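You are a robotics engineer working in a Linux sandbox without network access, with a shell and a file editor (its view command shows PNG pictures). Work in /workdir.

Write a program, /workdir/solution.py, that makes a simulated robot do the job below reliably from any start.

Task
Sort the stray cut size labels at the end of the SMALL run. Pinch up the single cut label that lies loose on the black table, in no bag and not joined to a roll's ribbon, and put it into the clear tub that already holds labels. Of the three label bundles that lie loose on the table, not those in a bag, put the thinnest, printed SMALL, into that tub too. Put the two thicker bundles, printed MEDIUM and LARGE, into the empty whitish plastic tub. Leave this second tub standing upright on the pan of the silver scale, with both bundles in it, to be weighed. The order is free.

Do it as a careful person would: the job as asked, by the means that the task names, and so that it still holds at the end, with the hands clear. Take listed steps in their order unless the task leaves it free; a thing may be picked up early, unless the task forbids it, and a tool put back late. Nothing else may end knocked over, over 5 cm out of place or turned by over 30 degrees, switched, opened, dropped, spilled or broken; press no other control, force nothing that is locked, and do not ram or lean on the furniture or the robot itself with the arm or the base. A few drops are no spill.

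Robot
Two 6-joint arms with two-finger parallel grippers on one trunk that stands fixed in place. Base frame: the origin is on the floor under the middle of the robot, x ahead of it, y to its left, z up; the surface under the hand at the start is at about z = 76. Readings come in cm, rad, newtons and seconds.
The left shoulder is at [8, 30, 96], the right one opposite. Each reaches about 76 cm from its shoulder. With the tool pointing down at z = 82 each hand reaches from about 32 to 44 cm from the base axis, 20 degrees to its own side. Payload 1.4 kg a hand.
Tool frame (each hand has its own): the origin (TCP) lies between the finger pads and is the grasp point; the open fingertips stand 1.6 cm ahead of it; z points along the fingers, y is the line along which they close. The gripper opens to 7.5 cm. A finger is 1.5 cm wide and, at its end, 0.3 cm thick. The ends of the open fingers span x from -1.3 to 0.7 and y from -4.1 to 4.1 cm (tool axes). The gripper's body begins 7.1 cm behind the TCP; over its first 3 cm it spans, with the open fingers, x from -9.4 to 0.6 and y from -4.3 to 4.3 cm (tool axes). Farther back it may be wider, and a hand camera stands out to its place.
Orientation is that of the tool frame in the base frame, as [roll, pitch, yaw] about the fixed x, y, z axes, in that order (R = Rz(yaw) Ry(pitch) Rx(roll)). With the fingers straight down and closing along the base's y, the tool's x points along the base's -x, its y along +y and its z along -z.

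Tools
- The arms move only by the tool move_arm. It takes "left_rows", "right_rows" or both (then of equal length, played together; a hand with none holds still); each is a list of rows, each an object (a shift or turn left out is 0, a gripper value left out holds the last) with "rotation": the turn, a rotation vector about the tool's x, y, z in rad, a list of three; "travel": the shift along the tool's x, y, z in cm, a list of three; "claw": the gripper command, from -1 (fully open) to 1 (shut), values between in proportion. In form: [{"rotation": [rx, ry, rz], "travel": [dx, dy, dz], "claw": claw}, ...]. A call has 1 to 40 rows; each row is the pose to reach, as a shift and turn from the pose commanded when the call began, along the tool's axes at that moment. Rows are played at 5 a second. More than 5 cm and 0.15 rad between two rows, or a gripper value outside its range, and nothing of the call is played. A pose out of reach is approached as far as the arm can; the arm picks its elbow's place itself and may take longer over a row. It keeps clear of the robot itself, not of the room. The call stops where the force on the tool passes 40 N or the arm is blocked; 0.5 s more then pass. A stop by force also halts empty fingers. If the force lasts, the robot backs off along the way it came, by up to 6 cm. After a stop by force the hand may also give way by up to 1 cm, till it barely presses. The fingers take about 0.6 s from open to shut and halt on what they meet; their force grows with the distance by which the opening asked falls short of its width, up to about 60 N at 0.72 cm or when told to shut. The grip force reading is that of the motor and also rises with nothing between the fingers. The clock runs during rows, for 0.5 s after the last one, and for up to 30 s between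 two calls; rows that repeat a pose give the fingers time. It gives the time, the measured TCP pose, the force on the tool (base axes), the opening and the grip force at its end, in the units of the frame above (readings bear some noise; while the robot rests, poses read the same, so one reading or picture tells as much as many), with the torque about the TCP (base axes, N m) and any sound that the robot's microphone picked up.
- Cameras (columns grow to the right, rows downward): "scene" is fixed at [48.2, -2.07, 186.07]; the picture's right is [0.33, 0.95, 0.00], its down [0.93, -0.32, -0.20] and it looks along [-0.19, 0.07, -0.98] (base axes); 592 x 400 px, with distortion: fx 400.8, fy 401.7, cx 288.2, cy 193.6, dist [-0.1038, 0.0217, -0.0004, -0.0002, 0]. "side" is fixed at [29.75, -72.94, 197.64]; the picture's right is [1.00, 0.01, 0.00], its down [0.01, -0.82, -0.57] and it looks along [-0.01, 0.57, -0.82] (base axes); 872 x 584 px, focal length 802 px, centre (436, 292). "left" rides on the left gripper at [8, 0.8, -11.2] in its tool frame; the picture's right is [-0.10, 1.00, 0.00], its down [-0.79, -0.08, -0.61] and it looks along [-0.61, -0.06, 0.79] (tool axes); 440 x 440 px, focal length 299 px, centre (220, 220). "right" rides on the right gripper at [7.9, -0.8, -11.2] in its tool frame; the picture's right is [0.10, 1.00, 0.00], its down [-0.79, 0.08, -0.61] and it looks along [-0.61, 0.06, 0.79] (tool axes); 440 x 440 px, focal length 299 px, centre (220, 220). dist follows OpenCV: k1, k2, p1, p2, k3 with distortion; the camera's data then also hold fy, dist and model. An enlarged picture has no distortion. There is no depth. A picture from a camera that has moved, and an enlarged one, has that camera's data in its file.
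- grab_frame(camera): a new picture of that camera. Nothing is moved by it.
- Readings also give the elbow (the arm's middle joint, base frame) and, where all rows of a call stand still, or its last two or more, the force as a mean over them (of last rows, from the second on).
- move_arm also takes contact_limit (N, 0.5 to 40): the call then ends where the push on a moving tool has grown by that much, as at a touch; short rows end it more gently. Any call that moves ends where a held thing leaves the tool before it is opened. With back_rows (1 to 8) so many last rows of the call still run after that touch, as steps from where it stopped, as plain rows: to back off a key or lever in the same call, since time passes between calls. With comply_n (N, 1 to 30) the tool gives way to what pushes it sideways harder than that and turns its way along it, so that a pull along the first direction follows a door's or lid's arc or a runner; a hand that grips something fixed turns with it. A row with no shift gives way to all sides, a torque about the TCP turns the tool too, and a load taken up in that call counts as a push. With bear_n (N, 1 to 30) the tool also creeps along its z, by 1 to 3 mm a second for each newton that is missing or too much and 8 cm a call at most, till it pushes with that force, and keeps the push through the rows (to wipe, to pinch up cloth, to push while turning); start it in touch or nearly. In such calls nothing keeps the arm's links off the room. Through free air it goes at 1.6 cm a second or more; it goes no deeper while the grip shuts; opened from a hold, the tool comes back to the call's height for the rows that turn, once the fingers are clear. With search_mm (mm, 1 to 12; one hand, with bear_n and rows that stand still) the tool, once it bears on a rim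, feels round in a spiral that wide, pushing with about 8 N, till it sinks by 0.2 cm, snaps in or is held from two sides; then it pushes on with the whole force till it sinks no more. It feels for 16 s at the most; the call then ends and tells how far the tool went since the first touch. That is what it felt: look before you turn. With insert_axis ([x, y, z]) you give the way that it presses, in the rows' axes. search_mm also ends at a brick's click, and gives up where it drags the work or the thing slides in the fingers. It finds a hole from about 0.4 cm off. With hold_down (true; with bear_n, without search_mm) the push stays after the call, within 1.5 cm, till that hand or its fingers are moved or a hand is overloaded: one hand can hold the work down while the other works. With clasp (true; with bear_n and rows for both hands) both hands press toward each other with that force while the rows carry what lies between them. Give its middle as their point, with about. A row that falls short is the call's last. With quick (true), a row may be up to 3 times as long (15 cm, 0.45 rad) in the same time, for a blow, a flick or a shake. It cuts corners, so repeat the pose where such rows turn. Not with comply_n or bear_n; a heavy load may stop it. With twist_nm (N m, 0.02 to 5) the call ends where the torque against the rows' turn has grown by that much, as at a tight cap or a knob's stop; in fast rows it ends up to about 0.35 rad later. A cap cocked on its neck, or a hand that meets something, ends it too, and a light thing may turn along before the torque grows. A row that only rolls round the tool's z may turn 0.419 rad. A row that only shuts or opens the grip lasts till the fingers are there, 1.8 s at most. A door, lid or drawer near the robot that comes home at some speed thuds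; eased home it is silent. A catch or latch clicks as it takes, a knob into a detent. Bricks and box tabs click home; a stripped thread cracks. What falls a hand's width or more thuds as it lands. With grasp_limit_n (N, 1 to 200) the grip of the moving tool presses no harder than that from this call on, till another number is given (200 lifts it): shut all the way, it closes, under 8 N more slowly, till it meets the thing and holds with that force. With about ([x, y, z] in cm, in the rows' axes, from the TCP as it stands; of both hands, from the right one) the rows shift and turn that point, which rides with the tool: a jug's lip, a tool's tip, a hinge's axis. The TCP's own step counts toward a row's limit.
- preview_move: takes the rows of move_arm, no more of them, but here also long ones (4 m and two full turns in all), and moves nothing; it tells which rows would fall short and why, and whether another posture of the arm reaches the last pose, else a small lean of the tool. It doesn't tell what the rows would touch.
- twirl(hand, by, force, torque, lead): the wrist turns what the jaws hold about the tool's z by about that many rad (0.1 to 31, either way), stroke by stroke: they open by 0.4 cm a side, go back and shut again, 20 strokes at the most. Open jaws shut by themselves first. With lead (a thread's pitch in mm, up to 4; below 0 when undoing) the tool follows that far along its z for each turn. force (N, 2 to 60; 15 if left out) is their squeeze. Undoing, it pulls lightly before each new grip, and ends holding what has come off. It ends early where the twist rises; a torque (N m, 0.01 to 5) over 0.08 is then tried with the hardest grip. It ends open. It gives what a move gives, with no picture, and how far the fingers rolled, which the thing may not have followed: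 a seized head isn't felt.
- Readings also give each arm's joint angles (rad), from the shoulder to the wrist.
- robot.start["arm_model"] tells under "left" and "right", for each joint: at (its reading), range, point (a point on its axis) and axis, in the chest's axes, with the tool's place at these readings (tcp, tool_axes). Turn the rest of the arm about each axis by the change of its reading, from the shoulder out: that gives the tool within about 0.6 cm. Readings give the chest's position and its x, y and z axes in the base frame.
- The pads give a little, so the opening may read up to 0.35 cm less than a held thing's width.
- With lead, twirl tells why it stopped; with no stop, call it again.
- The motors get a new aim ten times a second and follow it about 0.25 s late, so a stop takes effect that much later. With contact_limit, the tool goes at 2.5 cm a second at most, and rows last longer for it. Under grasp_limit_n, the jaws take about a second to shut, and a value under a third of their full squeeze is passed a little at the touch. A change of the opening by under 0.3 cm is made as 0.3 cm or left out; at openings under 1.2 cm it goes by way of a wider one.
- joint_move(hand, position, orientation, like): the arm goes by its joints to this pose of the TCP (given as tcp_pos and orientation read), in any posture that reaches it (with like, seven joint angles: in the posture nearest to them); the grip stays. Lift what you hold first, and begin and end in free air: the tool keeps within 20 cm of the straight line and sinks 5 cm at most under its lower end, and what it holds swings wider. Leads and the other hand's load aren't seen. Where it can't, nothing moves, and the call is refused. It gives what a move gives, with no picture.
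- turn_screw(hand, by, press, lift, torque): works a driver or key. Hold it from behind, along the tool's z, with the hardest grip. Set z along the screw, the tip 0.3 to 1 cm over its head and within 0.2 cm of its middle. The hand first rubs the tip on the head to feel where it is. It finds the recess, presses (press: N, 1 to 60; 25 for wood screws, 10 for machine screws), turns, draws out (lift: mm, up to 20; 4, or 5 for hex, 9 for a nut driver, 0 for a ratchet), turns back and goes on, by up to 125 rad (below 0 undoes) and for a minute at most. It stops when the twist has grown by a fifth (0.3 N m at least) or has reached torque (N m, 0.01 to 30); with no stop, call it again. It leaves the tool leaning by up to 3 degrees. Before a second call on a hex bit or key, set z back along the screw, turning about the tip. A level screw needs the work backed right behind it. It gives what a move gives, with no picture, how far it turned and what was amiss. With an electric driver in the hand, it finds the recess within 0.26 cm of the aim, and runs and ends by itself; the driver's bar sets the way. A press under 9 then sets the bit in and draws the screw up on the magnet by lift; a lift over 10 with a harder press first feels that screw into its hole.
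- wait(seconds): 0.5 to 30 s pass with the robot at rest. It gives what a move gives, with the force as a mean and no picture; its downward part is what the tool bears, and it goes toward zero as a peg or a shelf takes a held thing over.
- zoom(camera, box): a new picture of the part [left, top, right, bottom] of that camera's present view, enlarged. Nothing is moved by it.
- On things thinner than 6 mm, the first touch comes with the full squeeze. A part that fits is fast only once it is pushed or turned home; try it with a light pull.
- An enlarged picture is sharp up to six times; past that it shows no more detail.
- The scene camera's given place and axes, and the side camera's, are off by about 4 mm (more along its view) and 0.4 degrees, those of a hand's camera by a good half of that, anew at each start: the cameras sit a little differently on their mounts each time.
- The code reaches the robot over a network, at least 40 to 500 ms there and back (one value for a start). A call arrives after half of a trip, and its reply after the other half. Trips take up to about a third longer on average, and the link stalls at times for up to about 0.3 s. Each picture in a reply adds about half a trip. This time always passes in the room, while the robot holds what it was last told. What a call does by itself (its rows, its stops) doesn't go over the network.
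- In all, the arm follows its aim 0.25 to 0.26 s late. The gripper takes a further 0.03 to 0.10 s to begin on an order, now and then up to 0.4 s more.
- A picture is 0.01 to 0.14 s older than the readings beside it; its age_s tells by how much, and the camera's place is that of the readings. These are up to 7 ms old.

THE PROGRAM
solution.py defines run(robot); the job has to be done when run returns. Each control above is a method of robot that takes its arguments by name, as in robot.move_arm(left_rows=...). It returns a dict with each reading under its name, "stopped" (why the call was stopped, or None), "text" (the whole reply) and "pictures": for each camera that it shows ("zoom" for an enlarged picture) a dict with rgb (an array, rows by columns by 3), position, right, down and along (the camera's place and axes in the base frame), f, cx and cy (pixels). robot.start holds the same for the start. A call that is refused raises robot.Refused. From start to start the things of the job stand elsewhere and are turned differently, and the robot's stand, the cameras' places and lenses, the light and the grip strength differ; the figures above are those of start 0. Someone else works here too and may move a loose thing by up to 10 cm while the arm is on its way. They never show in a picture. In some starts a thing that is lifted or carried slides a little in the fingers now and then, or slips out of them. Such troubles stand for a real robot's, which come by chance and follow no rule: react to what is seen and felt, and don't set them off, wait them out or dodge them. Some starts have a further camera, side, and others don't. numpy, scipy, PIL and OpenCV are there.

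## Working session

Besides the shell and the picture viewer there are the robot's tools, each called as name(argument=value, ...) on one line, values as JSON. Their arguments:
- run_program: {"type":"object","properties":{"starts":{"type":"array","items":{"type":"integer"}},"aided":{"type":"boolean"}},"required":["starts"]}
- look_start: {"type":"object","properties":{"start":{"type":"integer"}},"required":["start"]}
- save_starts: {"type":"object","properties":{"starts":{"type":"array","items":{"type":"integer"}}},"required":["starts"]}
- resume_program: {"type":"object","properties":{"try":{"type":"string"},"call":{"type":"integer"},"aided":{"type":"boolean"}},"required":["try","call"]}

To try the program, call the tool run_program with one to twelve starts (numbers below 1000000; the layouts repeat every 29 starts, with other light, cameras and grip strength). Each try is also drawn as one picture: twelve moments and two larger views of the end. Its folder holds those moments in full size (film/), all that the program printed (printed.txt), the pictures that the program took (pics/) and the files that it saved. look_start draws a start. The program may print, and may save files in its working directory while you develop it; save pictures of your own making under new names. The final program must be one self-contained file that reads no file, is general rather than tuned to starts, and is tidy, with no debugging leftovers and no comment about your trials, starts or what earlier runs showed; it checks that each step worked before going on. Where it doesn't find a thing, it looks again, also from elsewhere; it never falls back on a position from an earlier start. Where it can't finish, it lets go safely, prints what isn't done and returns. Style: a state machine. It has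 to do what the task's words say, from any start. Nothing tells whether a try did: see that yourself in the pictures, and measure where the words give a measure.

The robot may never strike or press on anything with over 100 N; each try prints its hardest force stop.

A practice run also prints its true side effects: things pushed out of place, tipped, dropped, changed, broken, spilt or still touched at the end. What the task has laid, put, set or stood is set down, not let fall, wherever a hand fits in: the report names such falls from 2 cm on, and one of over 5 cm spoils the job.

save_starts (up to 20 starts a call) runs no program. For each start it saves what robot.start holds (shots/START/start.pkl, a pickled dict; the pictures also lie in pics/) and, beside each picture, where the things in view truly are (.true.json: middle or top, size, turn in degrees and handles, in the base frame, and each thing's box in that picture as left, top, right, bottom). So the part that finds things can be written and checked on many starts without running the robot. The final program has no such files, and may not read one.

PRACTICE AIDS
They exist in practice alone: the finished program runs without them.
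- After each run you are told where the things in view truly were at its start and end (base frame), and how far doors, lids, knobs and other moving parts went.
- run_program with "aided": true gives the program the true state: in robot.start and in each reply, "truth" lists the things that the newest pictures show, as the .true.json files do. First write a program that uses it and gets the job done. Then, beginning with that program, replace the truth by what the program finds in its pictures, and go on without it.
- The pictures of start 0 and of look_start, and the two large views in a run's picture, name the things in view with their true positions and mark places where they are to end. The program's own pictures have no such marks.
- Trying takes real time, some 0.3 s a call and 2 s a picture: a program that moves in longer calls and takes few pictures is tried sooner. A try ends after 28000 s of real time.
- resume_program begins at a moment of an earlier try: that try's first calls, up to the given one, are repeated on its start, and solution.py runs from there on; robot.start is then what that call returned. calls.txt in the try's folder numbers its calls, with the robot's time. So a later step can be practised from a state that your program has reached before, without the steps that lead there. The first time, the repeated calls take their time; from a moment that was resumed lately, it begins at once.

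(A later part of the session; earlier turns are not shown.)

run_program(starts=[100,101,102,103,104,105,106,107])

```text
start 100: the program ran to its end; ended at 245 s after 175 calls; force stops 0; side effects: none; picture: runs/026_start100/film.png
truly, at the start (base frame, cm): single cut label middle [27.5, -20.0, 76.0], its own corners [[26.4, -16.9, 76.0], [24.2, -19.6, 76.0], [28.6, -23.1, 76.1], [30.8, -20.3, 76.0]], 100% lying open; label tub middle [47.3, -19.2, 81.9], turned -90.0 degrees; bundle of 100 SMALL labels middle [29.0, 11.0, 76.8], turned -90.0 degrees; bundle of 150 MEDIUM labels middle [26.2, 16.9, 77.2], turned -101.0 degrees; spare tub middle [42.0, 22.0, 81.9], turned -90.0 degrees; bundle of 200 LARGE labels middle [30.3, 33.8, 77.6], turned 70.0 degrees; kitchen scale pan top [59.0, 26.8, 77.8], turned 0.0 degrees; fourth label of the ribbon middle [38.1, -25.7, 80.9], its own corners [[36.0, -23.7, 80.1], [35.5, -27.2, 80.1], [40.3, -27.8, 80.3], [40.8, -24.3, 80.3]], 99% lying open; label roll middle [38.1, -25.7, 78.7], turned -97.0 degrees; third label of the ribbon middle [40.2, -26.0, 77.8], its own corners [[40.8, -24.3, 80.3], [40.4, -27.8, 80.3], [38.2, -27.5, 76.0], [38.7, -24.1, 76.0]], 54% lying open; brand label middle [39.5, -34.2, 76.9], its own corners [[37.5, -36.9, 76.8], [40.9, -37.1, 77.0], [41.3, -31.5, 76.5], [37.8, -31.3, 76.3]], 100% lying open; brand label middle [39.2, -33.8, 76.7], its own corners [[38.4, -30.5, 76.3], [36.0, -33.0, 76.4], [39.9, -37.0, 76.8], [42.4, -34.5, 77.0]], 100% lying open; care label middle [42.6, -32.3, 76.5], its own corners [[43.7, -35.4, 76.8], [45.9, -32.6, 76.5], [41.5, -29.2, 76.4], [39.3, -31.8, 76.2]], 100% lying open; size label middle [41.2, -32.9, 76.4], its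 own corners [[42.0, -29.7, 76.3], [38.7, -30.8, 76.1], [40.3, -36.1, 76.4], [43.7, -35.0, 76.7]], 100% lying open; brand label middle [40.1, -31.6, 76.1], its own corners [[43.3, -32.3, 76.1], [42.2, -29.0, 76.1], [36.8, -30.8, 76.2], [38.0, -34.1, 76.2]], 100% lying open; brand label middle [42.7, -34.8, 77.1], its own corners [[39.7, -33.6, 77.2], [40.3, -37.1, 77.1], [45.8, -36.0, 76.6], [45.2, -32.6, 76.9]], 100% lying open
truly, at the end (base frame, cm): single cut label middle [47.4, -20.6, 76.8], its own corners [[48.2, -17.6, 76.8], [44.9, -18.8, 76.6], [46.5, -23.2, 77.3], [49.7, -22.1, 77.6]], 100% lying open; label tub middle [47.2, -19.4, 81.9], turned -91.0 degrees; bundle of 100 SMALL labels middle [46.3, -19.8, 77.5], turned -77.0 degrees; bundle of 150 MEDIUM labels middle [60.4, 26.0, 82.6], turned 155.0 degrees; spare tub middle [60.1, 26.4, 83.7], turned -99.0 degrees; bundle of 200 LARGE labels middle [59.6, 26.6, 79.8], turned 64.0 degrees; kitchen scale pan top [59.0, 26.8, 77.8], turned 0.0 degrees; concrete weight middle [38.2, 61.1, 78.6], turned -90.0 degrees; care label middle [36.8, -42.0, 76.2], its own corners [[37.6, -45.2, 76.3], [40.1, -42.7, 76.3], [36.1, -38.7, 76.0], [33.6, -41.2, 76.1]], 100% lying open; brand label middle [33.9, -37.9, 76.1], its own corners [[33.4, -34.6, 76.0], [30.7, -36.9, 76.1], [34.4, -41.1, 76.1], [37.0, -38.9, 76.1]], 100% lying open; care label middle [38.9, -43.2, 76.2], its own corners [[41.5, -45.2, 76.0], [41.9, -41.8, 76.1], [36.3, -41.0, 76.0], [35.9, -44.6, 76.2]], 100% lying open; size label middle [35.0, -36.7, 76.8], its own corners [[34.2, -39.8, 76.7], [37.5, -38.7, 76.4], [35.8, -33.4, 77.2], [32.5, -34.5, 77.4]], 100% lying open; care label middle [33.1, -34.8, 76.7], its own corners [[30.1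, -33.4, 76.6], [30.4, -36.8, 76.6], [36.0, -36.2, 76.4], [35.6, -32.7, 76.3]], 100% lying open; care label middle [35.3, -37.3, 76.2], its own corners [[33.2, -34.7, 76.2], [32.0, -38.0, 76.2], [37.3, -39.9, 76.2], [38.5, -36.6, 76.2]], 100% lying open; care label middle [37.6, -38.6, 76.4], its own corners [[40.4, -40.3, 76.4], [40.3, -36.8, 76.6], [34.7, -37.0, 76.3], [34.8, -40.5, 76.1]], 100% lying open; care label middle [39.1, -40.0, 76.4], its own corners [[36.8, -42.4, 76.5], [40.2, -43.1, 76.5], [41.4, -37.6, 76.6], [38.0, -36.9, 76.4]], 100% lying open
truly, parts that move: kitchen scale tare button slides from 0 (shut) to 2 (open) mm: -0 at the start, -0 to -0 on the way, -0 at the end; top thread box lid turns from 0 (shut) to 150 (open) degrees: -0 at the start, -0 to -0 on the way, -0 at the end; middle thread box lid turns from 0 (shut) to 150 (open) degrees: -0 at the start, -0 to -0 on the way, -0 at the end
Done.

start 101: the program ran to its end; ended at 397 s after 243 calls; force stops 0; side effects: none; picture: runs/026_start101/film.png
truly, at the start (base frame, cm): single cut label middle [27.5, -20.0, 76.0], its own corners [[26.4, -16.9, 76.0], [24.2, -19.6, 76.0], [28.6, -23.1, 76.1], [30.8, -20.3, 76.0]], 100% lying open; label tub middle [47.3, -19.2, 81.9], turned -90.0 degrees; bundle of 100 SMALL labels middle [26.5, 14.7, 76.8], turned 140.0 degrees; bundle of 150 MEDIUM labels middle [29.8, 21.8, 77.2], turned 87.0 degrees; spare tub middle [42.0, 22.0, 81.9], turned -90.0 degrees; bundle of 200 LARGE labels middle [29.5, 30.4, 77.6], turned 150.0 degrees; kitchen scale pan top [59.0, 26.8, 77.8], turned 0.0 degrees; fourth label of the ribbon middle [38.1, -25.7, 80.9], its own corners [[36.0, -23.7, 80.1], [35.5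, -27.2, 80.1], [40.3, -27.8, 80.3], [40.8, -24.3, 80.3]], 99% lying open; label roll middle [38.1, -25.7, 78.7], turned -97.0 degrees; third label of the ribbon middle [40.2, -26.0, 77.8], its own corners [[40.8, -24.3, 80.3], [40.4, -27.8, 80.3], [38.2, -27.5, 76.0], [38.7, -24.1, 76.0]], 54% lying open; brand label middle [39.5, -34.2, 76.9], its own corners [[37.5, -36.9, 76.8], [40.9, -37.1, 77.0], [41.3, -31.5, 76.5], [37.8, -31.3, 76.3]], 100% lying open; care label middle [42.6, -32.3, 76.5], its own corners [[43.7, -35.4, 76.8], [45.9, -32.6, 76.5], [41.5, -29.2, 76.4], [39.3, -31.8, 76.2]], 100% lying open; brand label middle [39.2, -33.8, 76.7], its own corners [[38.4, -30.5, 76.3], [36.0, -33.0, 76.4], [39.9, -37.0, 76.8], [42.4, -34.5, 77.0]], 100% lying open; brand label middle [40.1, -31.6, 76.1], its own corners [[43.3, -32.3, 76.1], [42.2, -29.0, 76.1], [36.8, -30.8, 76.2], [38.0, -34.1, 76.2]], 100% lying open; size label middle [41.2, -32.9, 76.4], its own corners [[42.0, -29.7, 76.3], [38.7, -30.8, 76.1], [40.3, -36.1, 76.4], [43.7, -35.0, 76.7]], 100% lying open; brand label middle [42.7, -34.8, 77.1], its own corners [[39.7, -33.6, 77.2], [40.3, -37.1, 77.1], [45.8, -36.0, 76.6], [45.2, -32.6, 76.9]], 100% lying open
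truly, at the end (base frame, cm): single cut label middle [48.3, -19.5, 76.8], its own corners [[48.9, -16.3, 76.8], [45.7, -17.6, 76.7], [47.7, -22.7, 77.2], [50.9, -21.3, 77.2]], 100% lying open; label tub middle [48.0, -18.7, 81.9], turned -92.0 degrees; bundle of 100 SMALL labels middle [48.0, -18.7, 77.5], turned 103.0 degrees; bundle of 150 MEDIUM labels middle [59.6, 26.5, 82.6], turned 157.0 degrees; spare tub middle [59.4, 27.0, 83.7], turned -92.0 degrees; bundle of 200 LARGE labels middle [59.8, 26.9, 79.8], turned 65.0 degrees; kitchen scale pan top [59.0, 26.8, 77.8], turned 0.0 degrees; concrete weight middle [38.2, 61.1, 78.6], turned -90.0 degrees; care label middle [36.8, -42.0, 76.2], its own corners [[37.6, -45.2, 76.3], [40.1, -42.7, 76.3], [36.1, -38.7, 76.0], [33.6, -41.2, 76.1]], 100% lying open; brand label middle [33.9, -37.9, 76.1], its own corners [[33.4, -34.6, 76.0], [30.7, -36.9, 76.1], [34.4, -41.1, 76.1], [37.0, -38.9, 76.1]], 100% lying open; care label middle [38.9, -43.2, 76.2], its own corners [[41.5, -45.2, 76.0], [41.9, -41.8, 76.1], [36.3, -41.0, 76.0], [35.9, -44.6, 76.2]], 100% lying open; size label middle [35.0, -36.7, 76.8], its own corners [[34.2, -39.8, 76.7], [37.5, -38.7, 76.4], [35.8, -33.4, 77.2], [32.5, -34.5, 77.4]], 100% lying open; care label middle [33.1, -34.8, 76.7], its own corners [[30.1, -33.4, 76.6], [30.4, -36.8, 76.6], [36.0, -36.2, 76.4], [35.6, -32.7, 76.3]], 100% lying open; care label middle [37.6, -38.6, 76.4], its own corners [[40.4, -40.3, 76.4], [40.3, -36.8, 76.6], [34.7, -37.0, 76.3], [34.8, -40.5, 76.1]], 100% lying open; care label middle [39.1, -40.0, 76.4], its own corners [[36.8, -42.4, 76.5], [40.2, -43.1, 76.5], [41.4, -37.6, 76.6], [38.0, -36.9, 76.4]], 100% lying open; brand label middle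 [39.2, -38.6, 76.8], its own corners [[37.4, -41.4, 76.4], [40.9, -41.5, 76.7], [41.0, -35.9, 76.9], [37.5, -35.8, 76.4]], 100% lying open
truly, parts that move: kitchen scale tare button slides from 0 (shut) to 2 (open) mm: -0 at the start, -0 to -0 on the way, -0 at the end; top thread box lid turns from 0 (shut) to 150 (open) degrees: -0 at the start, -0 to -0 on the way, -0 at the end; middle thread box lid turns from 0 (shut) to 150 (open) degrees: -0 at the start, -0 to -0 on the way, -0 at the end
LARGE: the item is not where it was
SMALL: the fingers met something
SMALL: the fingers met something
Done.

start 102: the program ran to its end; ended at 264 s after 177 calls; force stops 0; side effects: none; picture: runs/026_start102/film.png
truly, at the start (base frame, cm): single cut label middle [32.5, -20.0, 76.0], its own corners [[31.4, -16.9, 76.0], [29.2, -19.6, 76.0], [33.6, -23.1, 76.1], [35.8, -20.3, 76.0]], 100% lying open; label tub middle [52.3, -19.2, 81.9], turned -90.0 degrees; bundle of 100 SMALL labels middle [31.2, 12.2, 76.8], turned 118.0 degrees; bundle of 150 MEDIUM labels middle [35.3, 24.0, 77.2], turned 155.0 degrees; spare tub middle [47.0, 22.0, 81.9], turned -90.0 degrees; bundle of 200 LARGE labels middle [38.1, 38.4, 77.6], turned 84.0 degrees; kitchen scale pan top [64.0, 26.8, 77.8], turned 0.0 degrees; fourth label of the ribbon middle [43.1, -25.7, 80.9], its own corners [[41.0, -23.7, 80.1], [40.5, -27.2, 80.1], [45.3, -27.8, 80.3], [45.8, -24.3, 80.3]], 99% lying open; label roll middle [43.1, -25.7, 78.7], turned -97.0 degrees; care label middle [38.1, -34.8, 76.7], its own corners [[35.1, -33.4, 76.6], [35.4, -36.8, 76.6], [41.0, -36.2, 76.4], [40.6, -32.7, 76.3]], 100% lying open; care label middle [41.2, -33.0, 76.2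], its own corners [[44.5, -33.6, 76.0], [43.3, -30.4, 76.1], [38.0, -32.2, 76.1], [39.2, -35.5, 76.2]], 100% lying open; third label of the ribbon middle [45.2, -26.0, 77.8], its own corners [[45.8, -24.3, 80.3], [45.4, -27.8, 80.3], [43.2, -27.5, 76.0], [43.7, -24.1, 76.0]], 54% lying open; size label middle [41.1, -34.8, 76.5], its own corners [[38.0, -33.4, 77.1], [38.4, -36.9, 76.8], [44.1, -36.2, 76.5], [43.7, -32.7, 76.6]], 100% lying open; brand label middle [44.5, -34.2, 76.9], its own corners [[42.5, -36.9, 76.8], [45.9, -37.1, 77.0], [46.3, -31.5, 76.5], [42.8, -31.3, 76.3]], 100% lying open; brand label middle [44.2, -33.8, 76.7], its own corners [[43.4, -30.5, 76.3], [41.0, -33.0, 76.4], [44.9, -37.0, 76.8], [47.4, -34.5, 77.0]], 100% lying open; size label middle [38.0, -34.9, 76.3], its own corners [[34.8, -34.2, 76.7], [35.9, -37.5, 76.5], [41.3, -35.6, 76.3], [40.1, -32.3, 76.2]], 100% lying open
truly, at the end (base frame, cm): single cut label middle [52.6, -19.7, 76.7], its own corners [[53.1, -16.5, 76.9], [49.9, -17.9, 76.6], [52.1, -23.0, 76.7], [55.3, -21.6, 76.8]], 100% lying open; label tub middle [52.9, -19.2, 81.9], turned -91.0 degrees; bundle of 100 SMALL labels middle [52.1, -19.4, 77.5], turned 103.0 degrees; bundle of 150 MEDIUM labels middle [63.8, 26.7, 82.6], turned 73.0 degrees; spare tub middle [64.1, 26.7, 83.7], turned -92.0 degrees; bundle of 200 LARGE labels middle [63.0, 27.1, 79.8], turned 73.0 degrees; kitchen scale pan top [64.0, 26.8, 77.8], turned 0.0 degrees; concrete weight middle [43.2, 61.1, 78.6], turned -90.0 degrees; care label middle [41.8, -42.0, 76.2], its own corners [[42.6, -45.2, 76.3], [45.1, -42.7, 76.3], [41.1, -38.7, 76.0], [38.6, -41.2, 76.1]], 100% lying open; brand label middle [38.9, -37.9, 76.1], its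 own corners [[38.4, -34.6, 76.0], [35.7, -36.9, 76.1], [39.4, -41.1, 76.1], [42.0, -38.9, 76.1]], 100% lying open; care label middle [38.1, -34.8, 76.7], its own corners [[35.1, -33.4, 76.6], [35.4, -36.8, 76.6], [41.0, -36.2, 76.4], [40.6, -32.7, 76.3]], 100% lying open; size label middle [40.0, -36.7, 76.8], its own corners [[39.2, -39.8, 76.7], [42.5, -38.7, 76.4], [40.8, -33.4, 77.2], [37.5, -34.5, 77.4]], 100% lying open; care label middle [43.9, -43.2, 76.2], its own corners [[46.5, -45.2, 76.0], [46.9, -41.8, 76.1], [41.3, -41.0, 76.0], [40.9, -44.6, 76.2]], 100% lying open; care label middle [42.6, -38.6, 76.4], its own corners [[45.4, -40.3, 76.4], [45.3, -36.8, 76.6], [39.7, -37.0, 76.3], [39.8, -40.5, 76.1]], 100% lying open; care label middle [44.1, -40.0, 76.4], its own corners [[41.8, -42.4, 76.5], [45.2, -43.1, 76.5], [46.4, -37.6, 76.6], [43.0, -36.9, 76.4]], 100% lying open; brand label middle [44.2, -38.6, 76.8], its own corners [[42.4, -41.4, 76.4], [45.9, -41.5, 76.7], [46.0, -35.9, 76.9], [42.5, -35.8, 76.4]], 100% lying open
truly, parts that move: kitchen scale tare button slides from 0 (shut) to 2 (open) mm: -0 at the start, -0 to -0 on the way, -0 at the end; top thread box lid turns from 0 (shut) to 150 (open) degrees: -0 at the start, -0 to -0 on the way, -0 at the end
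Done.

start 103: the program ran to its end; ended at 269 s after 176 calls; force stops 0; side effects: none; picture: runs/026_start103/film.png
truly, at the start (base frame, cm): single cut label middle [32.5, -30.0, 76.0], its own corners [[31.4, -26.9, 76.0], [29.2, -29.6, 76.0], [33.6, -33.1, 76.1], [35.8, -30.3, 76.0]], 100% lying open; label tub middle [52.3, -29.2, 81.9], turned -90.0 degrees; bundle of 100 SMALL labels middle [34.0, 1.0, 76.8], turned -90.0 degrees; bundle of 150 MEDIUM labels middle [35.2, 8.6, 77.2], turned -65.0 degrees; spare tub middle [47.0, 12.0, 81.9], turned -90.0 degrees; bundle of 200 LARGE labels middle [35.5, 22.0, 77.6], turned 160.0 degrees; kitchen scale pan top [64.0, 16.8, 77.8], turned 0.0 degrees; fourth label of the ribbon middle [43.1, -35.7, 80.9], its own corners [[41.0, -33.7, 80.1], [40.5, -37.2, 80.1], [45.3, -37.8, 80.3], [45.8, -34.3, 80.3]], 99% lying open; label roll middle [43.1, -35.7, 78.7], turned -97.0 degrees; third label of the ribbon middle [45.2, -36.0, 77.8], its own corners [[45.8, -34.3, 80.3], [45.4, -37.8, 80.3], [43.2, -37.5, 76.0], [43.7, -34.1, 76.0]], 54% lying open; second label of the ribbon middle [40.6, -35.4, 76.0], its own corners [[43.6, -34.1, 76.0], [43.2, -37.5, 76.0], [37.6, -36.8, 76.0], [38.1, -33.4, 76.0]], 100% lying open; end label of the ribbon middle [35.0, -34.7, 76.0], its own corners [[38.0, -33.4, 76.0], [37.6, -36.8, 76.0], [32.0, -36.1, 76.0], [32.4, -32.7, 76.0]], 100% lying open; brand label middle [43.3, -21.4, 77.1], its own corners [[40.2, -20.6, 76.3], [41.4, -23.9, 76.1], [46.4, -22.2, 77.9], [45.2, -18.9, 78.2]], 100% lying open; brand label middle [41.6, -20.7, 76.7], its own corners [[44.5, -22.0, 77.1], [43.9, -18.7, 77.8], [38.6, -19.3, 76.1], [39.1, -22.8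, 76.0]], 100% lying open; brand label middle [41.8, -20.4, 76.8], its own corners [[43.6, -23.2, 76.9], [45.0, -20.1, 77.8], [40.1, -17.5, 76.7], [38.6, -20.6, 76.1]], 100% lying open; size label middle [49.7, -30.1, 76.5], its own corners [[50.2, -26.9, 76.6], [47.0, -28.2, 76.5], [49.2, -33.4, 76.5], [52.4, -32.0, 76.5]], 100% lying open
truly, at the end (base frame, cm): single cut label middle [52.2, -29.5, 76.7], its own corners [[53.3, -26.4, 76.8], [50.0, -27.1, 76.7], [51.0, -32.5, 76.8], [54.4, -31.9, 76.7]], 100% lying open; label tub middle [52.3, -29.1, 81.9], turned -90.0 degrees; bundle of 100 SMALL labels middle [52.5, -28.8, 77.5], turned -88.0 degrees; bundle of 150 MEDIUM labels middle [63.5, 15.9, 82.6], turned 61.0 degrees; spare tub middle [63.9, 15.8, 83.7], turned -95.0 degrees; bundle of 200 LARGE labels middle [62.9, 16.3, 79.8], turned 59.0 degrees; kitchen scale pan top [64.0, 16.8, 77.8], turned 0.0 degrees; care label middle [38.1, -44.8, 76.7], its own corners [[35.1, -43.4, 76.6], [35.4, -46.8, 76.6], [41.0, -46.2, 76.4], [40.6, -42.7, 76.3]], 100% lying open; brand label middle [38.9, -47.9, 76.1], its own corners [[38.4, -44.6, 76.0], [35.7, -46.9, 76.1], [39.4, -51.1, 76.1], [42.0, -48.9, 76.1]], 100% lying open; size label middle [38.0, -44.9, 76.3], its own corners [[34.8, -44.2, 76.7], [35.9, -47.5, 76.5], [41.3, -45.6, 76.3], [40.1, -42.3, 76.2]], 100% lying open; concrete weight middle [43.2, 51.1, 78.6], turned -90.0 degrees; size label middle [40.0, -46.7, 76.8], its own corners [[39.2, -49.8, 76.7], [42.5, -48.7, 76.4], [40.8, -43.4, 77.2], [37.5, -44.5, 77.4]], 100% lying open; care label middle [40.3, -47.3, 76.2], its own corners [[38.2, -44.7, 76.2], [37.0, -48.0, 76.2], [42.3, -49.9, 76.2], [43.5, -46.6, 76.2]], 100% lying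 open; care label middle [41.8, -52.0, 76.2], its own corners [[42.6, -55.2, 76.3], [45.1, -52.7, 76.3], [41.1, -48.7, 76.0], [38.6, -51.2, 76.1]], 100% lying open; size label middle [41.1, -44.8, 76.5], its own corners [[38.0, -43.4, 77.1], [38.4, -46.9, 76.8], [44.1, -46.2, 76.5], [43.7, -42.7, 76.6]], 100% lying open; care label middle [42.6, -48.6, 76.4], its own corners [[45.4, -50.3, 76.4], [45.3, -46.8, 76.6], [39.7, -47.0, 76.3], [39.8, -50.5, 76.1]], 100% lying open
truly, parts that move: kitchen scale tare button slides from 0 (shut) to 2 (open) mm: -0 at the start, -0 to -0 on the way, -0 at the end
Done.

start 104: the program ran to its end; ended at 336 s after 235 calls; force stops 0; side effects: none; picture: runs/026_start104/film.png
truly, at the start (base frame, cm): single cut label middle [27.5, -25.0, 76.0], its own corners [[26.4, -21.9, 76.0], [24.2, -24.6, 76.0], [28.6, -28.1, 76.1], [30.8, -25.3, 76.0]], 100% lying open; label tub middle [47.3, -24.2, 81.9], turned -90.0 degrees; bundle of 100 SMALL labels middle [27.8, 6.6, 76.8], turned -93.0 degrees; bundle of 150 MEDIUM labels middle [27.0, 15.5, 77.2], turned -111.0 degrees; spare tub middle [41.1, 15.6, 81.9], turned -91.0 degrees; bundle of 200 LARGE labels middle [28.8, 24.5, 77.6], turned 158.0 degrees; kitchen scale pan top [59.0, 21.8, 77.8], turned 0.0 degrees; fourth label of the ribbon middle [38.1, -30.7, 80.9], its own corners [[36.0, -28.7, 80.1], [35.5, -32.2, 80.1], [40.3, -32.8, 80.3], [40.8, -29.3, 80.3]], 99% lying open; label roll middle [38.1, -30.7, 78.7], turned -97.0 degrees; end label of the ribbon middle [30.0, -29.7, 76.0], its own corners [[33.0, -28.4, 76.0], [32.6, -31.8, 76.0], [27.0, -31.1, 76.0], [27.4, -27.7, 76.0]], 100% lying open; second label of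 the ribbon middle [35.6, -30.4, 76.0], its own corners [[38.6, -29.1, 76.0], [38.2, -32.5, 76.0], [32.6, -31.8, 76.0], [33.1, -28.4, 76.0]], 100% lying open; third label of the ribbon middle [40.2, -31.0, 77.8], its own corners [[40.8, -29.3, 80.3], [40.4, -32.8, 80.3], [38.2, -32.5, 76.0], [38.7, -29.1, 76.0]], 54% lying open; care label middle [33.1, -39.8, 76.7], its own corners [[30.1, -38.4, 76.6], [30.4, -41.8, 76.6], [36.0, -41.2, 76.4], [35.6, -37.7, 76.3]], 100% lying open; care label middle [36.2, -38.0, 76.2], its own corners [[39.5, -38.6, 76.0], [38.3, -35.4, 76.1], [33.0, -37.2, 76.1], [34.2, -40.5, 76.2]], 100% lying open; size label middle [33.0, -39.9, 76.3], its own corners [[29.8, -39.2, 76.7], [30.9, -42.5, 76.5], [36.3, -40.6, 76.3], [35.1, -37.3, 76.2]], 100% lying open; brand label middle [34.3, -39.7, 76.1], its own corners [[33.5, -42.9, 76.1], [36.8, -41.9, 76.0], [35.2, -36.5, 76.1], [31.9, -37.5, 76.1]], 100% lying open
truly, at the end (base frame, cm): single cut label middle [48.8, -25.7, 76.9], its own corners [[49.8, -22.7, 76.9], [46.5, -23.5, 76.7], [47.7, -28.4, 77.4], [51.0, -27.6, 77.5]], 100% lying open; label tub middle [47.2, -24.1, 81.9], turned -90.0 degrees; bundle of 100 SMALL labels middle [46.4, -24.3, 77.5], turned -81.0 degrees; bundle of 150 MEDIUM labels middle [59.8, 20.4, 82.6], turned -31.0 degrees; spare tub middle [59.3, 21.2, 83.7], turned -94.0 degrees; bundle of 200 LARGE labels middle [58.7, 21.2, 79.8], turned 61.0 degrees; kitchen scale pan top [59.0, 21.8, 77.8], turned 0.0 degrees; concrete weight middle [38.2, 56.1, 78.6], turned -90.0 degrees; brand label middle [33.9, -42.9, 76.1], its own corners [[33.4, -39.6, 76.0], [30.7, -41.9, 76.1], [34.4, -46.1, 76.1], [37.0, -43.9, 76.1]], 100% lying open; care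 label middle [33.1, -39.8, 76.7], its own corners [[30.1, -38.4, 76.6], [30.4, -41.8, 76.6], [36.0, -41.2, 76.4], [35.6, -37.7, 76.3]], 100% lying open; size label middle [35.0, -41.7, 76.8], its own corners [[34.2, -44.8, 76.7], [37.5, -43.7, 76.4], [35.8, -38.4, 77.2], [32.5, -39.5, 77.4]], 100% lying open; size label middle [33.0, -39.9, 76.3], its own corners [[29.8, -39.2, 76.7], [30.9, -42.5, 76.5], [36.3, -40.6, 76.3], [35.1, -37.3, 76.2]], 100% lying open; care label middle [36.8, -47.0, 76.2], its own corners [[37.6, -50.2, 76.3], [40.1, -47.7, 76.3], [36.1, -43.7, 76.0], [33.6, -46.2, 76.1]], 100% lying open; care label middle [35.3, -42.3, 76.2], its own corners [[33.2, -39.7, 76.2], [32.0, -43.0, 76.2], [37.3, -44.9, 76.2], [38.5, -41.6, 76.2]], 100% lying open; brand label middle [34.3, -39.7, 76.1], its own corners [[33.5, -42.9, 76.1], [36.8, -41.9, 76.0], [35.2, -36.5, 76.1], [31.9, -37.5, 76.1]], 100% lying open; care label middle [37.6, -43.6, 76.4], its own corners [[40.4, -45.3, 76.4], [40.3, -41.8, 76.6], [34.7, -42.0, 76.3], [34.8, -45.5, 76.1]], 100% lying open
truly, parts that move: kitchen scale tare button slides from 0 (shut) to 2 (open) mm: -0 at the start, -0 to -0 on the way, -0 at the end; top thread box lid turns from 0 (shut) to 150 (open) degrees: -0 at the start, -0 to -0 on the way, -0 at the end
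LARGE: the item is not where it was
SMALL: the item is not where it was
SMALL: the fingers met something
Done.

start 105: the program ran to its end; ended at 241 s after 182 calls; force stops 0; side effects: none; picture: runs/026_start105/film.png
truly, at the start (base frame, cm): single cut label middle [32.5, -20.0, 76.0], its own corners [[31.4, -16.9, 76.0], [29.2, -19.6, 76.0], [33.6, -23.1, 76.1], [35.8, -20.3, 76.0]], 100% lying open; label tub middle [52.3, -19.2, 81.9], turned -90.0 degrees; bundle of 100 SMALL labels middle [34.0, 11.0, 76.8], turned -90.0 degrees; bundle of 150 MEDIUM labels middle [35.8, 17.9, 77.2], turned 1.0 degrees; spare tub middle [46.1, 31.3, 81.9], turned -95.0 degrees; bundle of 200 LARGE labels middle [34.0, 31.7, 77.6], turned -100.0 degrees; kitchen scale pan top [64.0, 26.8, 77.8], turned 0.0 degrees; fourth label of the ribbon middle [43.1, -25.7, 80.9], its own corners [[41.0, -23.7, 80.1], [40.5, -27.2, 80.1], [45.3, -27.8, 80.3], [45.8, -24.3, 80.3]], 99% lying open; label roll middle [43.1, -25.7, 78.7], turned -97.0 degrees; third label of the ribbon middle [45.2, -26.0, 77.8], its own corners [[45.8, -24.3, 80.3], [45.4, -27.8, 80.3], [43.2, -27.5, 76.0], [43.7, -24.1, 76.0]], 54% lying open; care label middle [38.1, -34.8, 76.7], its own corners [[35.1, -33.4, 76.6], [35.4, -36.8, 76.6], [41.0, -36.2, 76.4], [40.6, -32.7, 76.3]], 100% lying open; care label middle [41.2, -33.0, 76.2], its own corners [[44.5, -33.6, 76.0], [43.3, -30.4, 76.1], [38.0, -32.2, 76.1], [39.2, -35.5, 76.2]], 100% lying open; size label middle [41.1, -34.8, 76.5], its own corners [[38.0, -33.4, 77.1], [38.4, -36.9, 76.8], [44.1, -36.2, 76.5], [43.7, -32.7, 76.6]], 100% lying open; brand label middle [44.5, -34.2, 76.9], its own corners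 [[42.5, -36.9, 76.8], [45.9, -37.1, 77.0], [46.3, -31.5, 76.5], [42.8, -31.3, 76.3]], 100% lying open; brand label middle [44.2, -33.8, 76.7], its own corners [[43.4, -30.5, 76.3], [41.0, -33.0, 76.4], [44.9, -37.0, 76.8], [47.4, -34.5, 77.0]], 100% lying open; second label of the ribbon middle [40.6, -25.4, 76.0], its own corners [[43.6, -24.1, 76.0], [43.2, -27.5, 76.0], [37.6, -26.8, 76.0], [38.1, -23.4, 76.0]], 100% lying open
truly, at the end (base frame, cm): single cut label middle [52.5, -20.5, 76.8], its own corners [[53.4, -17.4, 76.9], [50.1, -18.4, 76.7], [51.6, -23.6, 77.0], [55.0, -22.7, 77.1]], 100% lying open; label tub middle [52.1, -19.8, 81.9], turned -91.0 degrees; bundle of 100 SMALL labels middle [51.2, -20.2, 77.5], turned -81.0 degrees; bundle of 150 MEDIUM labels middle [62.7, 26.2, 79.4], turned 92.0 degrees; spare tub middle [63.8, 26.3, 83.7], turned -96.0 degrees; bundle of 200 LARGE labels middle [63.5, 26.2, 82.2], turned -89.0 degrees; kitchen scale pan top [64.0, 26.8, 77.8], turned 0.0 degrees; concrete weight middle [43.2, 61.1, 78.6], turned -90.0 degrees; care label middle [41.8, -42.0, 76.2], its own corners [[42.6, -45.2, 76.3], [45.1, -42.7, 76.3], [41.1, -38.7, 76.0], [38.6, -41.2, 76.1]], 100% lying open; brand label middle [38.9, -37.9, 76.1], its own corners [[38.4, -34.6, 76.0], [35.7, -36.9, 76.1], [39.4, -41.1, 76.1], [42.0, -38.9, 76.1]], 100% lying open; care label middle [38.1, -34.8, 76.7], its own corners [[35.1, -33.4, 76.6], [35.4, -36.8, 76.6], [41.0, -36.2, 76.4], [40.6, -32.7, 76.3]], 100% lying open; size label middle [40.0, -36.7, 76.8], its own corners [[39.2, -39.8, 76.7], [42.5, -38.7, 76.4], [40.8, -33.4, 77.2], [37.5, -34.5, 77.4]], 100% lying open; size label middle [38.0, -34.9, 76.3], its own corners [[34.8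, -34.2, 76.7], [35.9, -37.5, 76.5], [41.3, -35.6, 76.3], [40.1, -32.3, 76.2]], 100% lying open; care label middle [43.9, -43.2, 76.2], its own corners [[46.5, -45.2, 76.0], [46.9, -41.8, 76.1], [41.3, -41.0, 76.0], [40.9, -44.6, 76.2]], 100% lying open; care label middle [40.3, -37.3, 76.2], its own corners [[38.2, -34.7, 76.2], [37.0, -38.0, 76.2], [42.3, -39.9, 76.2], [43.5, -36.6, 76.2]], 100% lying open; care label middle [42.6, -38.6, 76.4], its own corners [[45.4, -40.3, 76.4], [45.3, -36.8, 76.6], [39.7, -37.0, 76.3], [39.8, -40.5, 76.1]], 100% lying open
truly, parts that move: kitchen scale tare button slides from 0 (shut) to 2 (open) mm: -0 at the start, -0 to -0 on the way, -0 at the end; top thread box lid turns from 0 (shut) to 150 (open) degrees: -0 at the start, -0 to -0 on the way, -0 at the end
Done.

start 106: the program ran to its end; ended at 295 s after 198 calls; force stops 0; side effects: none; picture: runs/026_start106/film.png
truly, at the start (base frame, cm): single cut label middle [32.5, -25.0, 76.0], its own corners [[31.4, -21.9, 76.0], [29.2, -24.6, 76.0], [33.6, -28.1, 76.1], [35.8, -25.3, 76.0]], 100% lying open; label tub middle [52.3, -24.2, 81.9], turned -90.0 degrees; bundle of 100 SMALL labels middle [32.5, 9.2, 76.8], turned 154.0 degrees; bundle of 150 MEDIUM labels middle [34.2, 17.1, 77.2], turned -91.0 degrees; spare tub middle [47.0, 17.0, 81.9], turned -90.0 degrees; bundle of 200 LARGE labels middle [46.4, 28.8, 77.6], turned -130.0 degrees; kitchen scale pan top [64.0, 21.8, 77.8], turned 0.0 degrees; fourth label of the ribbon middle [43.1, -30.7, 80.9], its own corners [[41.0, -28.7, 80.1], [40.5, -32.2, 80.1], [45.3, -32.8, 80.3], [45.8, -29.3, 80.3]], 99% lying open; label roll middle [43.1, -30.7, 78.7], turned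 -97.0 degrees; third label of the ribbon middle [45.2, -31.0, 77.8], its own corners [[45.8, -29.3, 80.3], [45.4, -32.8, 80.3], [43.2, -32.5, 76.0], [43.7, -29.1, 76.0]], 54% lying open; second label of the ribbon middle [40.6, -30.4, 76.0], its own corners [[43.6, -29.1, 76.0], [43.2, -32.5, 76.0], [37.6, -31.8, 76.0], [38.1, -28.4, 76.0]], 100% lying open; end label of the ribbon middle [35.0, -29.7, 76.0], its own corners [[38.0, -28.4, 76.0], [37.6, -31.8, 76.0], [32.0, -31.1, 76.0], [32.4, -27.7, 76.0]], 100% lying open; care label middle [41.2, -38.0, 76.2], its own corners [[44.5, -38.6, 76.0], [43.3, -35.4, 76.1], [38.0, -37.2, 76.1], [39.2, -40.5, 76.2]], 100% lying open; brand label middle [45.1, -36.6, 76.1], its own corners [[48.3, -37.3, 76.1], [47.2, -34.0, 76.1], [41.8, -35.8, 76.2], [43.0, -39.1, 76.2]], 100% lying open; care label middle [38.1, -39.8, 76.7], its own corners [[35.1, -38.4, 76.6], [35.4, -41.8, 76.6], [41.0, -41.2, 76.4], [40.6, -37.7, 76.3]], 100% lying open; brand label middle [44.2, -38.8, 76.7], its own corners [[43.4, -35.5, 76.3], [41.0, -38.0, 76.4], [44.9, -42.0, 76.8], [47.4, -39.5, 77.0]], 100% lying open
truly, at the end (base frame, cm): single cut label middle [53.2, -24.3, 76.7], its own corners [[53.9, -21.1, 76.9], [50.7, -22.3, 76.8], [52.3, -27.2, 76.6], [55.7, -26.3, 76.7]], 100% lying open; label tub middle [52.5, -24.2, 81.9], turned -89.0 degrees; bundle of 100 SMALL labels middle [53.0, -24.0, 77.5], turned 100.0 degrees; bundle of 150 MEDIUM labels middle [64.0, 21.9, 79.4], turned -107.0 degrees; spare tub middle [63.7, 21.6, 83.7], turned -89.0 degrees; bundle of 200 LARGE labels middle [65.5, 21.6, 82.2], turned 160.0 degrees; kitchen scale pan top [64.0, 21.8, 77.8], turned 0.0 degrees; concrete weight middle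 [43.2, 56.1, 78.6], turned -90.0 degrees; brand label middle [38.9, -42.9, 76.1], its own corners [[38.4, -39.6, 76.0], [35.7, -41.9, 76.1], [39.4, -46.1, 76.1], [42.0, -43.9, 76.1]], 100% lying open; care label middle [38.1, -39.8, 76.7], its own corners [[35.1, -38.4, 76.6], [35.4, -41.8, 76.6], [41.0, -41.2, 76.4], [40.6, -37.7, 76.3]], 100% lying open; care label middle [41.8, -47.0, 76.2], its own corners [[42.6, -50.2, 76.3], [45.1, -47.7, 76.3], [41.1, -43.7, 76.0], [38.6, -46.2, 76.1]], 100% lying open; size label middle [38.0, -39.9, 76.3], its own corners [[34.8, -39.2, 76.7], [35.9, -42.5, 76.5], [41.3, -40.6, 76.3], [40.1, -37.3, 76.2]], 100% lying open; size label middle [40.0, -41.7, 76.8], its own corners [[39.2, -44.8, 76.7], [42.5, -43.7, 76.4], [40.8, -38.4, 77.2], [37.5, -39.5, 77.4]], 100% lying open; care label middle [40.3, -42.3, 76.2], its own corners [[38.2, -39.7, 76.2], [37.0, -43.0, 76.2], [42.3, -44.9, 76.2], [43.5, -41.6, 76.2]], 100% lying open; care label middle [43.9, -48.2, 76.2], its own corners [[46.5, -50.2, 76.0], [46.9, -46.8, 76.1], [41.3, -46.0, 76.0], [40.9, -49.6, 76.2]], 100% lying open; care label middle [42.6, -43.6, 76.4], its own corners [[45.4, -45.3, 76.4], [45.3, -41.8, 76.6], [39.7, -42.0, 76.3], [39.8, -45.5, 76.1]], 100% lying open
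truly, parts that move: kitchen scale tare button slides from 0 (shut) to 2 (open) mm: -0 at the start, -0 to -0 on the way, -0 at the end
Done.

start 107: the program ran to its end; ended at 241 s after 181 calls; force stops 0; side effects: none; picture: runs/026_start107/film.png
truly, at the start (base frame, cm): single cut label middle [32.5, -25.0, 76.0], its own corners [[31.4, -21.9, 76.0], [29.2, -24.6, 76.0], [33.6, -28.1, 76.1], [35.8, -25.3, 76.0]], 100% lying open; label tub middle [52.3, -24.2, 81.9], turned -90.0 degrees; bundle of 100 SMALL labels middle [33.8, 6.9, 76.8], turned 161.0 degrees; bundle of 150 MEDIUM labels middle [34.0, 14.0, 77.2], turned -90.0 degrees; spare tub middle [46.2, 27.8, 81.9], turned -174.0 degrees; bundle of 200 LARGE labels middle [31.6, 26.3, 77.6], turned 149.0 degrees; kitchen scale pan top [64.0, 21.8, 77.8], turned 0.0 degrees; fourth label of the ribbon middle [43.1, -30.7, 80.9], its own corners [[41.0, -28.7, 80.1], [40.5, -32.2, 80.1], [45.3, -32.8, 80.3], [45.8, -29.3, 80.3]], 99% lying open; label roll middle [43.1, -30.7, 78.7], turned -97.0 degrees; third label of the ribbon middle [45.2, -31.0, 77.8], its own corners [[45.8, -29.3, 80.3], [45.4, -32.8, 80.3], [43.2, -32.5, 76.0], [43.7, -29.1, 76.0]], 54% lying open; second label of the ribbon middle [40.6, -30.4, 76.0], its own corners [[43.6, -29.1, 76.0], [43.2, -32.5, 76.0], [37.6, -31.8, 76.0], [38.1, -28.4, 76.0]], 100% lying open; end label of the ribbon middle [35.0, -29.7, 76.0], its own corners [[38.0, -28.4, 76.0], [37.6, -31.8, 76.0], [32.0, -31.1, 76.0], [32.4, -27.7, 76.0]], 100% lying open; care label middle [41.2, -38.0, 76.2], its own corners [[44.5, -38.6, 76.0], [43.3, -35.4, 76.1], [38.0, -37.2, 76.1], [39.2, -40.5, 76.2]], 100% lying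 open; brand label middle [45.1, -36.6, 76.1], its own corners [[48.3, -37.3, 76.1], [47.2, -34.0, 76.1], [41.8, -35.8, 76.2], [43.0, -39.1, 76.2]], 100% lying open; care label middle [38.1, -39.8, 76.7], its own corners [[35.1, -38.4, 76.6], [35.4, -41.8, 76.6], [41.0, -41.2, 76.4], [40.6, -37.7, 76.3]], 100% lying open; brand label middle [44.2, -38.8, 76.7], its own corners [[43.4, -35.5, 76.3], [41.0, -38.0, 76.4], [44.9, -42.0, 76.8], [47.4, -39.5, 77.0]], 100% lying open
truly, at the end (base frame, cm): single cut label middle [53.1, -23.8, 76.8], its own corners [[54.2, -20.8, 76.7], [50.8, -21.5, 76.8], [52.0, -26.9, 76.9], [55.5, -26.1, 76.8]], 100% lying open; label tub middle [53.0, -23.7, 81.9], turned -80.0 degrees; bundle of 100 SMALL labels middle [53.1, -23.8, 77.6], turned 98.0 degrees; bundle of 150 MEDIUM labels middle [63.2, 22.2, 82.6], turned -92.0 degrees; spare tub middle [63.8, 22.1, 83.7], turned -177.0 degrees; bundle of 200 LARGE labels middle [62.8, 22.2, 79.8], turned -94.0 degrees; kitchen scale pan top [64.0, 21.8, 77.8], turned 0.0 degrees; concrete weight middle [43.2, 56.1, 78.6], turned -90.0 degrees; brand label middle [38.9, -42.9, 76.1], its own corners [[38.4, -39.6, 76.0], [35.7, -41.9, 76.1], [39.4, -46.1, 76.1], [42.0, -43.9, 76.1]], 100% lying open; care label middle [38.1, -39.8, 76.7], its own corners [[35.1, -38.4, 76.6], [35.4, -41.8, 76.6], [41.0, -41.2, 76.4], [40.6, -37.7, 76.3]], 100% lying open; size label middle [38.0, -39.9, 76.3], its own corners [[34.8, -39.2, 76.7], [35.9, -42.5, 76.5], [41.3, -40.6, 76.3], [40.1, -37.3, 76.2]], 100% lying open; size label middle [40.0, -41.7, 76.8], its own corners [[39.2, -44.8, 76.7], [42.5, -43.7, 76.4], [40.8, -38.4, 77.2], [37.5, -39.5, 77.4]], 100% lying open; care label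 middle [41.8, -47.0, 76.2], its own corners [[42.6, -50.2, 76.3], [45.1, -47.7, 76.3], [41.1, -43.7, 76.0], [38.6, -46.2, 76.1]], 100% lying open; care label middle [40.3, -42.3, 76.2], its own corners [[38.2, -39.7, 76.2], [37.0, -43.0, 76.2], [42.3, -44.9, 76.2], [43.5, -41.6, 76.2]], 100% lying open; brand label middle [39.3, -39.7, 76.1], its own corners [[38.5, -42.9, 76.1], [41.8, -41.9, 76.0], [40.2, -36.5, 76.1], [36.9, -37.5, 76.1]], 100% lying open; care label middle [42.6, -43.6, 76.4], its own corners [[45.4, -45.3, 76.4], [45.3, -41.8, 76.6], [39.7, -42.0, 76.3], [39.8, -45.5, 76.1]], 100% lying open
truly, parts that move: kitchen scale tare button slides from 0 (shut) to 2 (open) mm: -0 at the start, -0 to -0 on the way, -0 at the end; top thread box lid turns from 0 (shut) to 150 (open) degrees: -0 at the start, -0 to -0 on the way, -0 at the end
Done.
```

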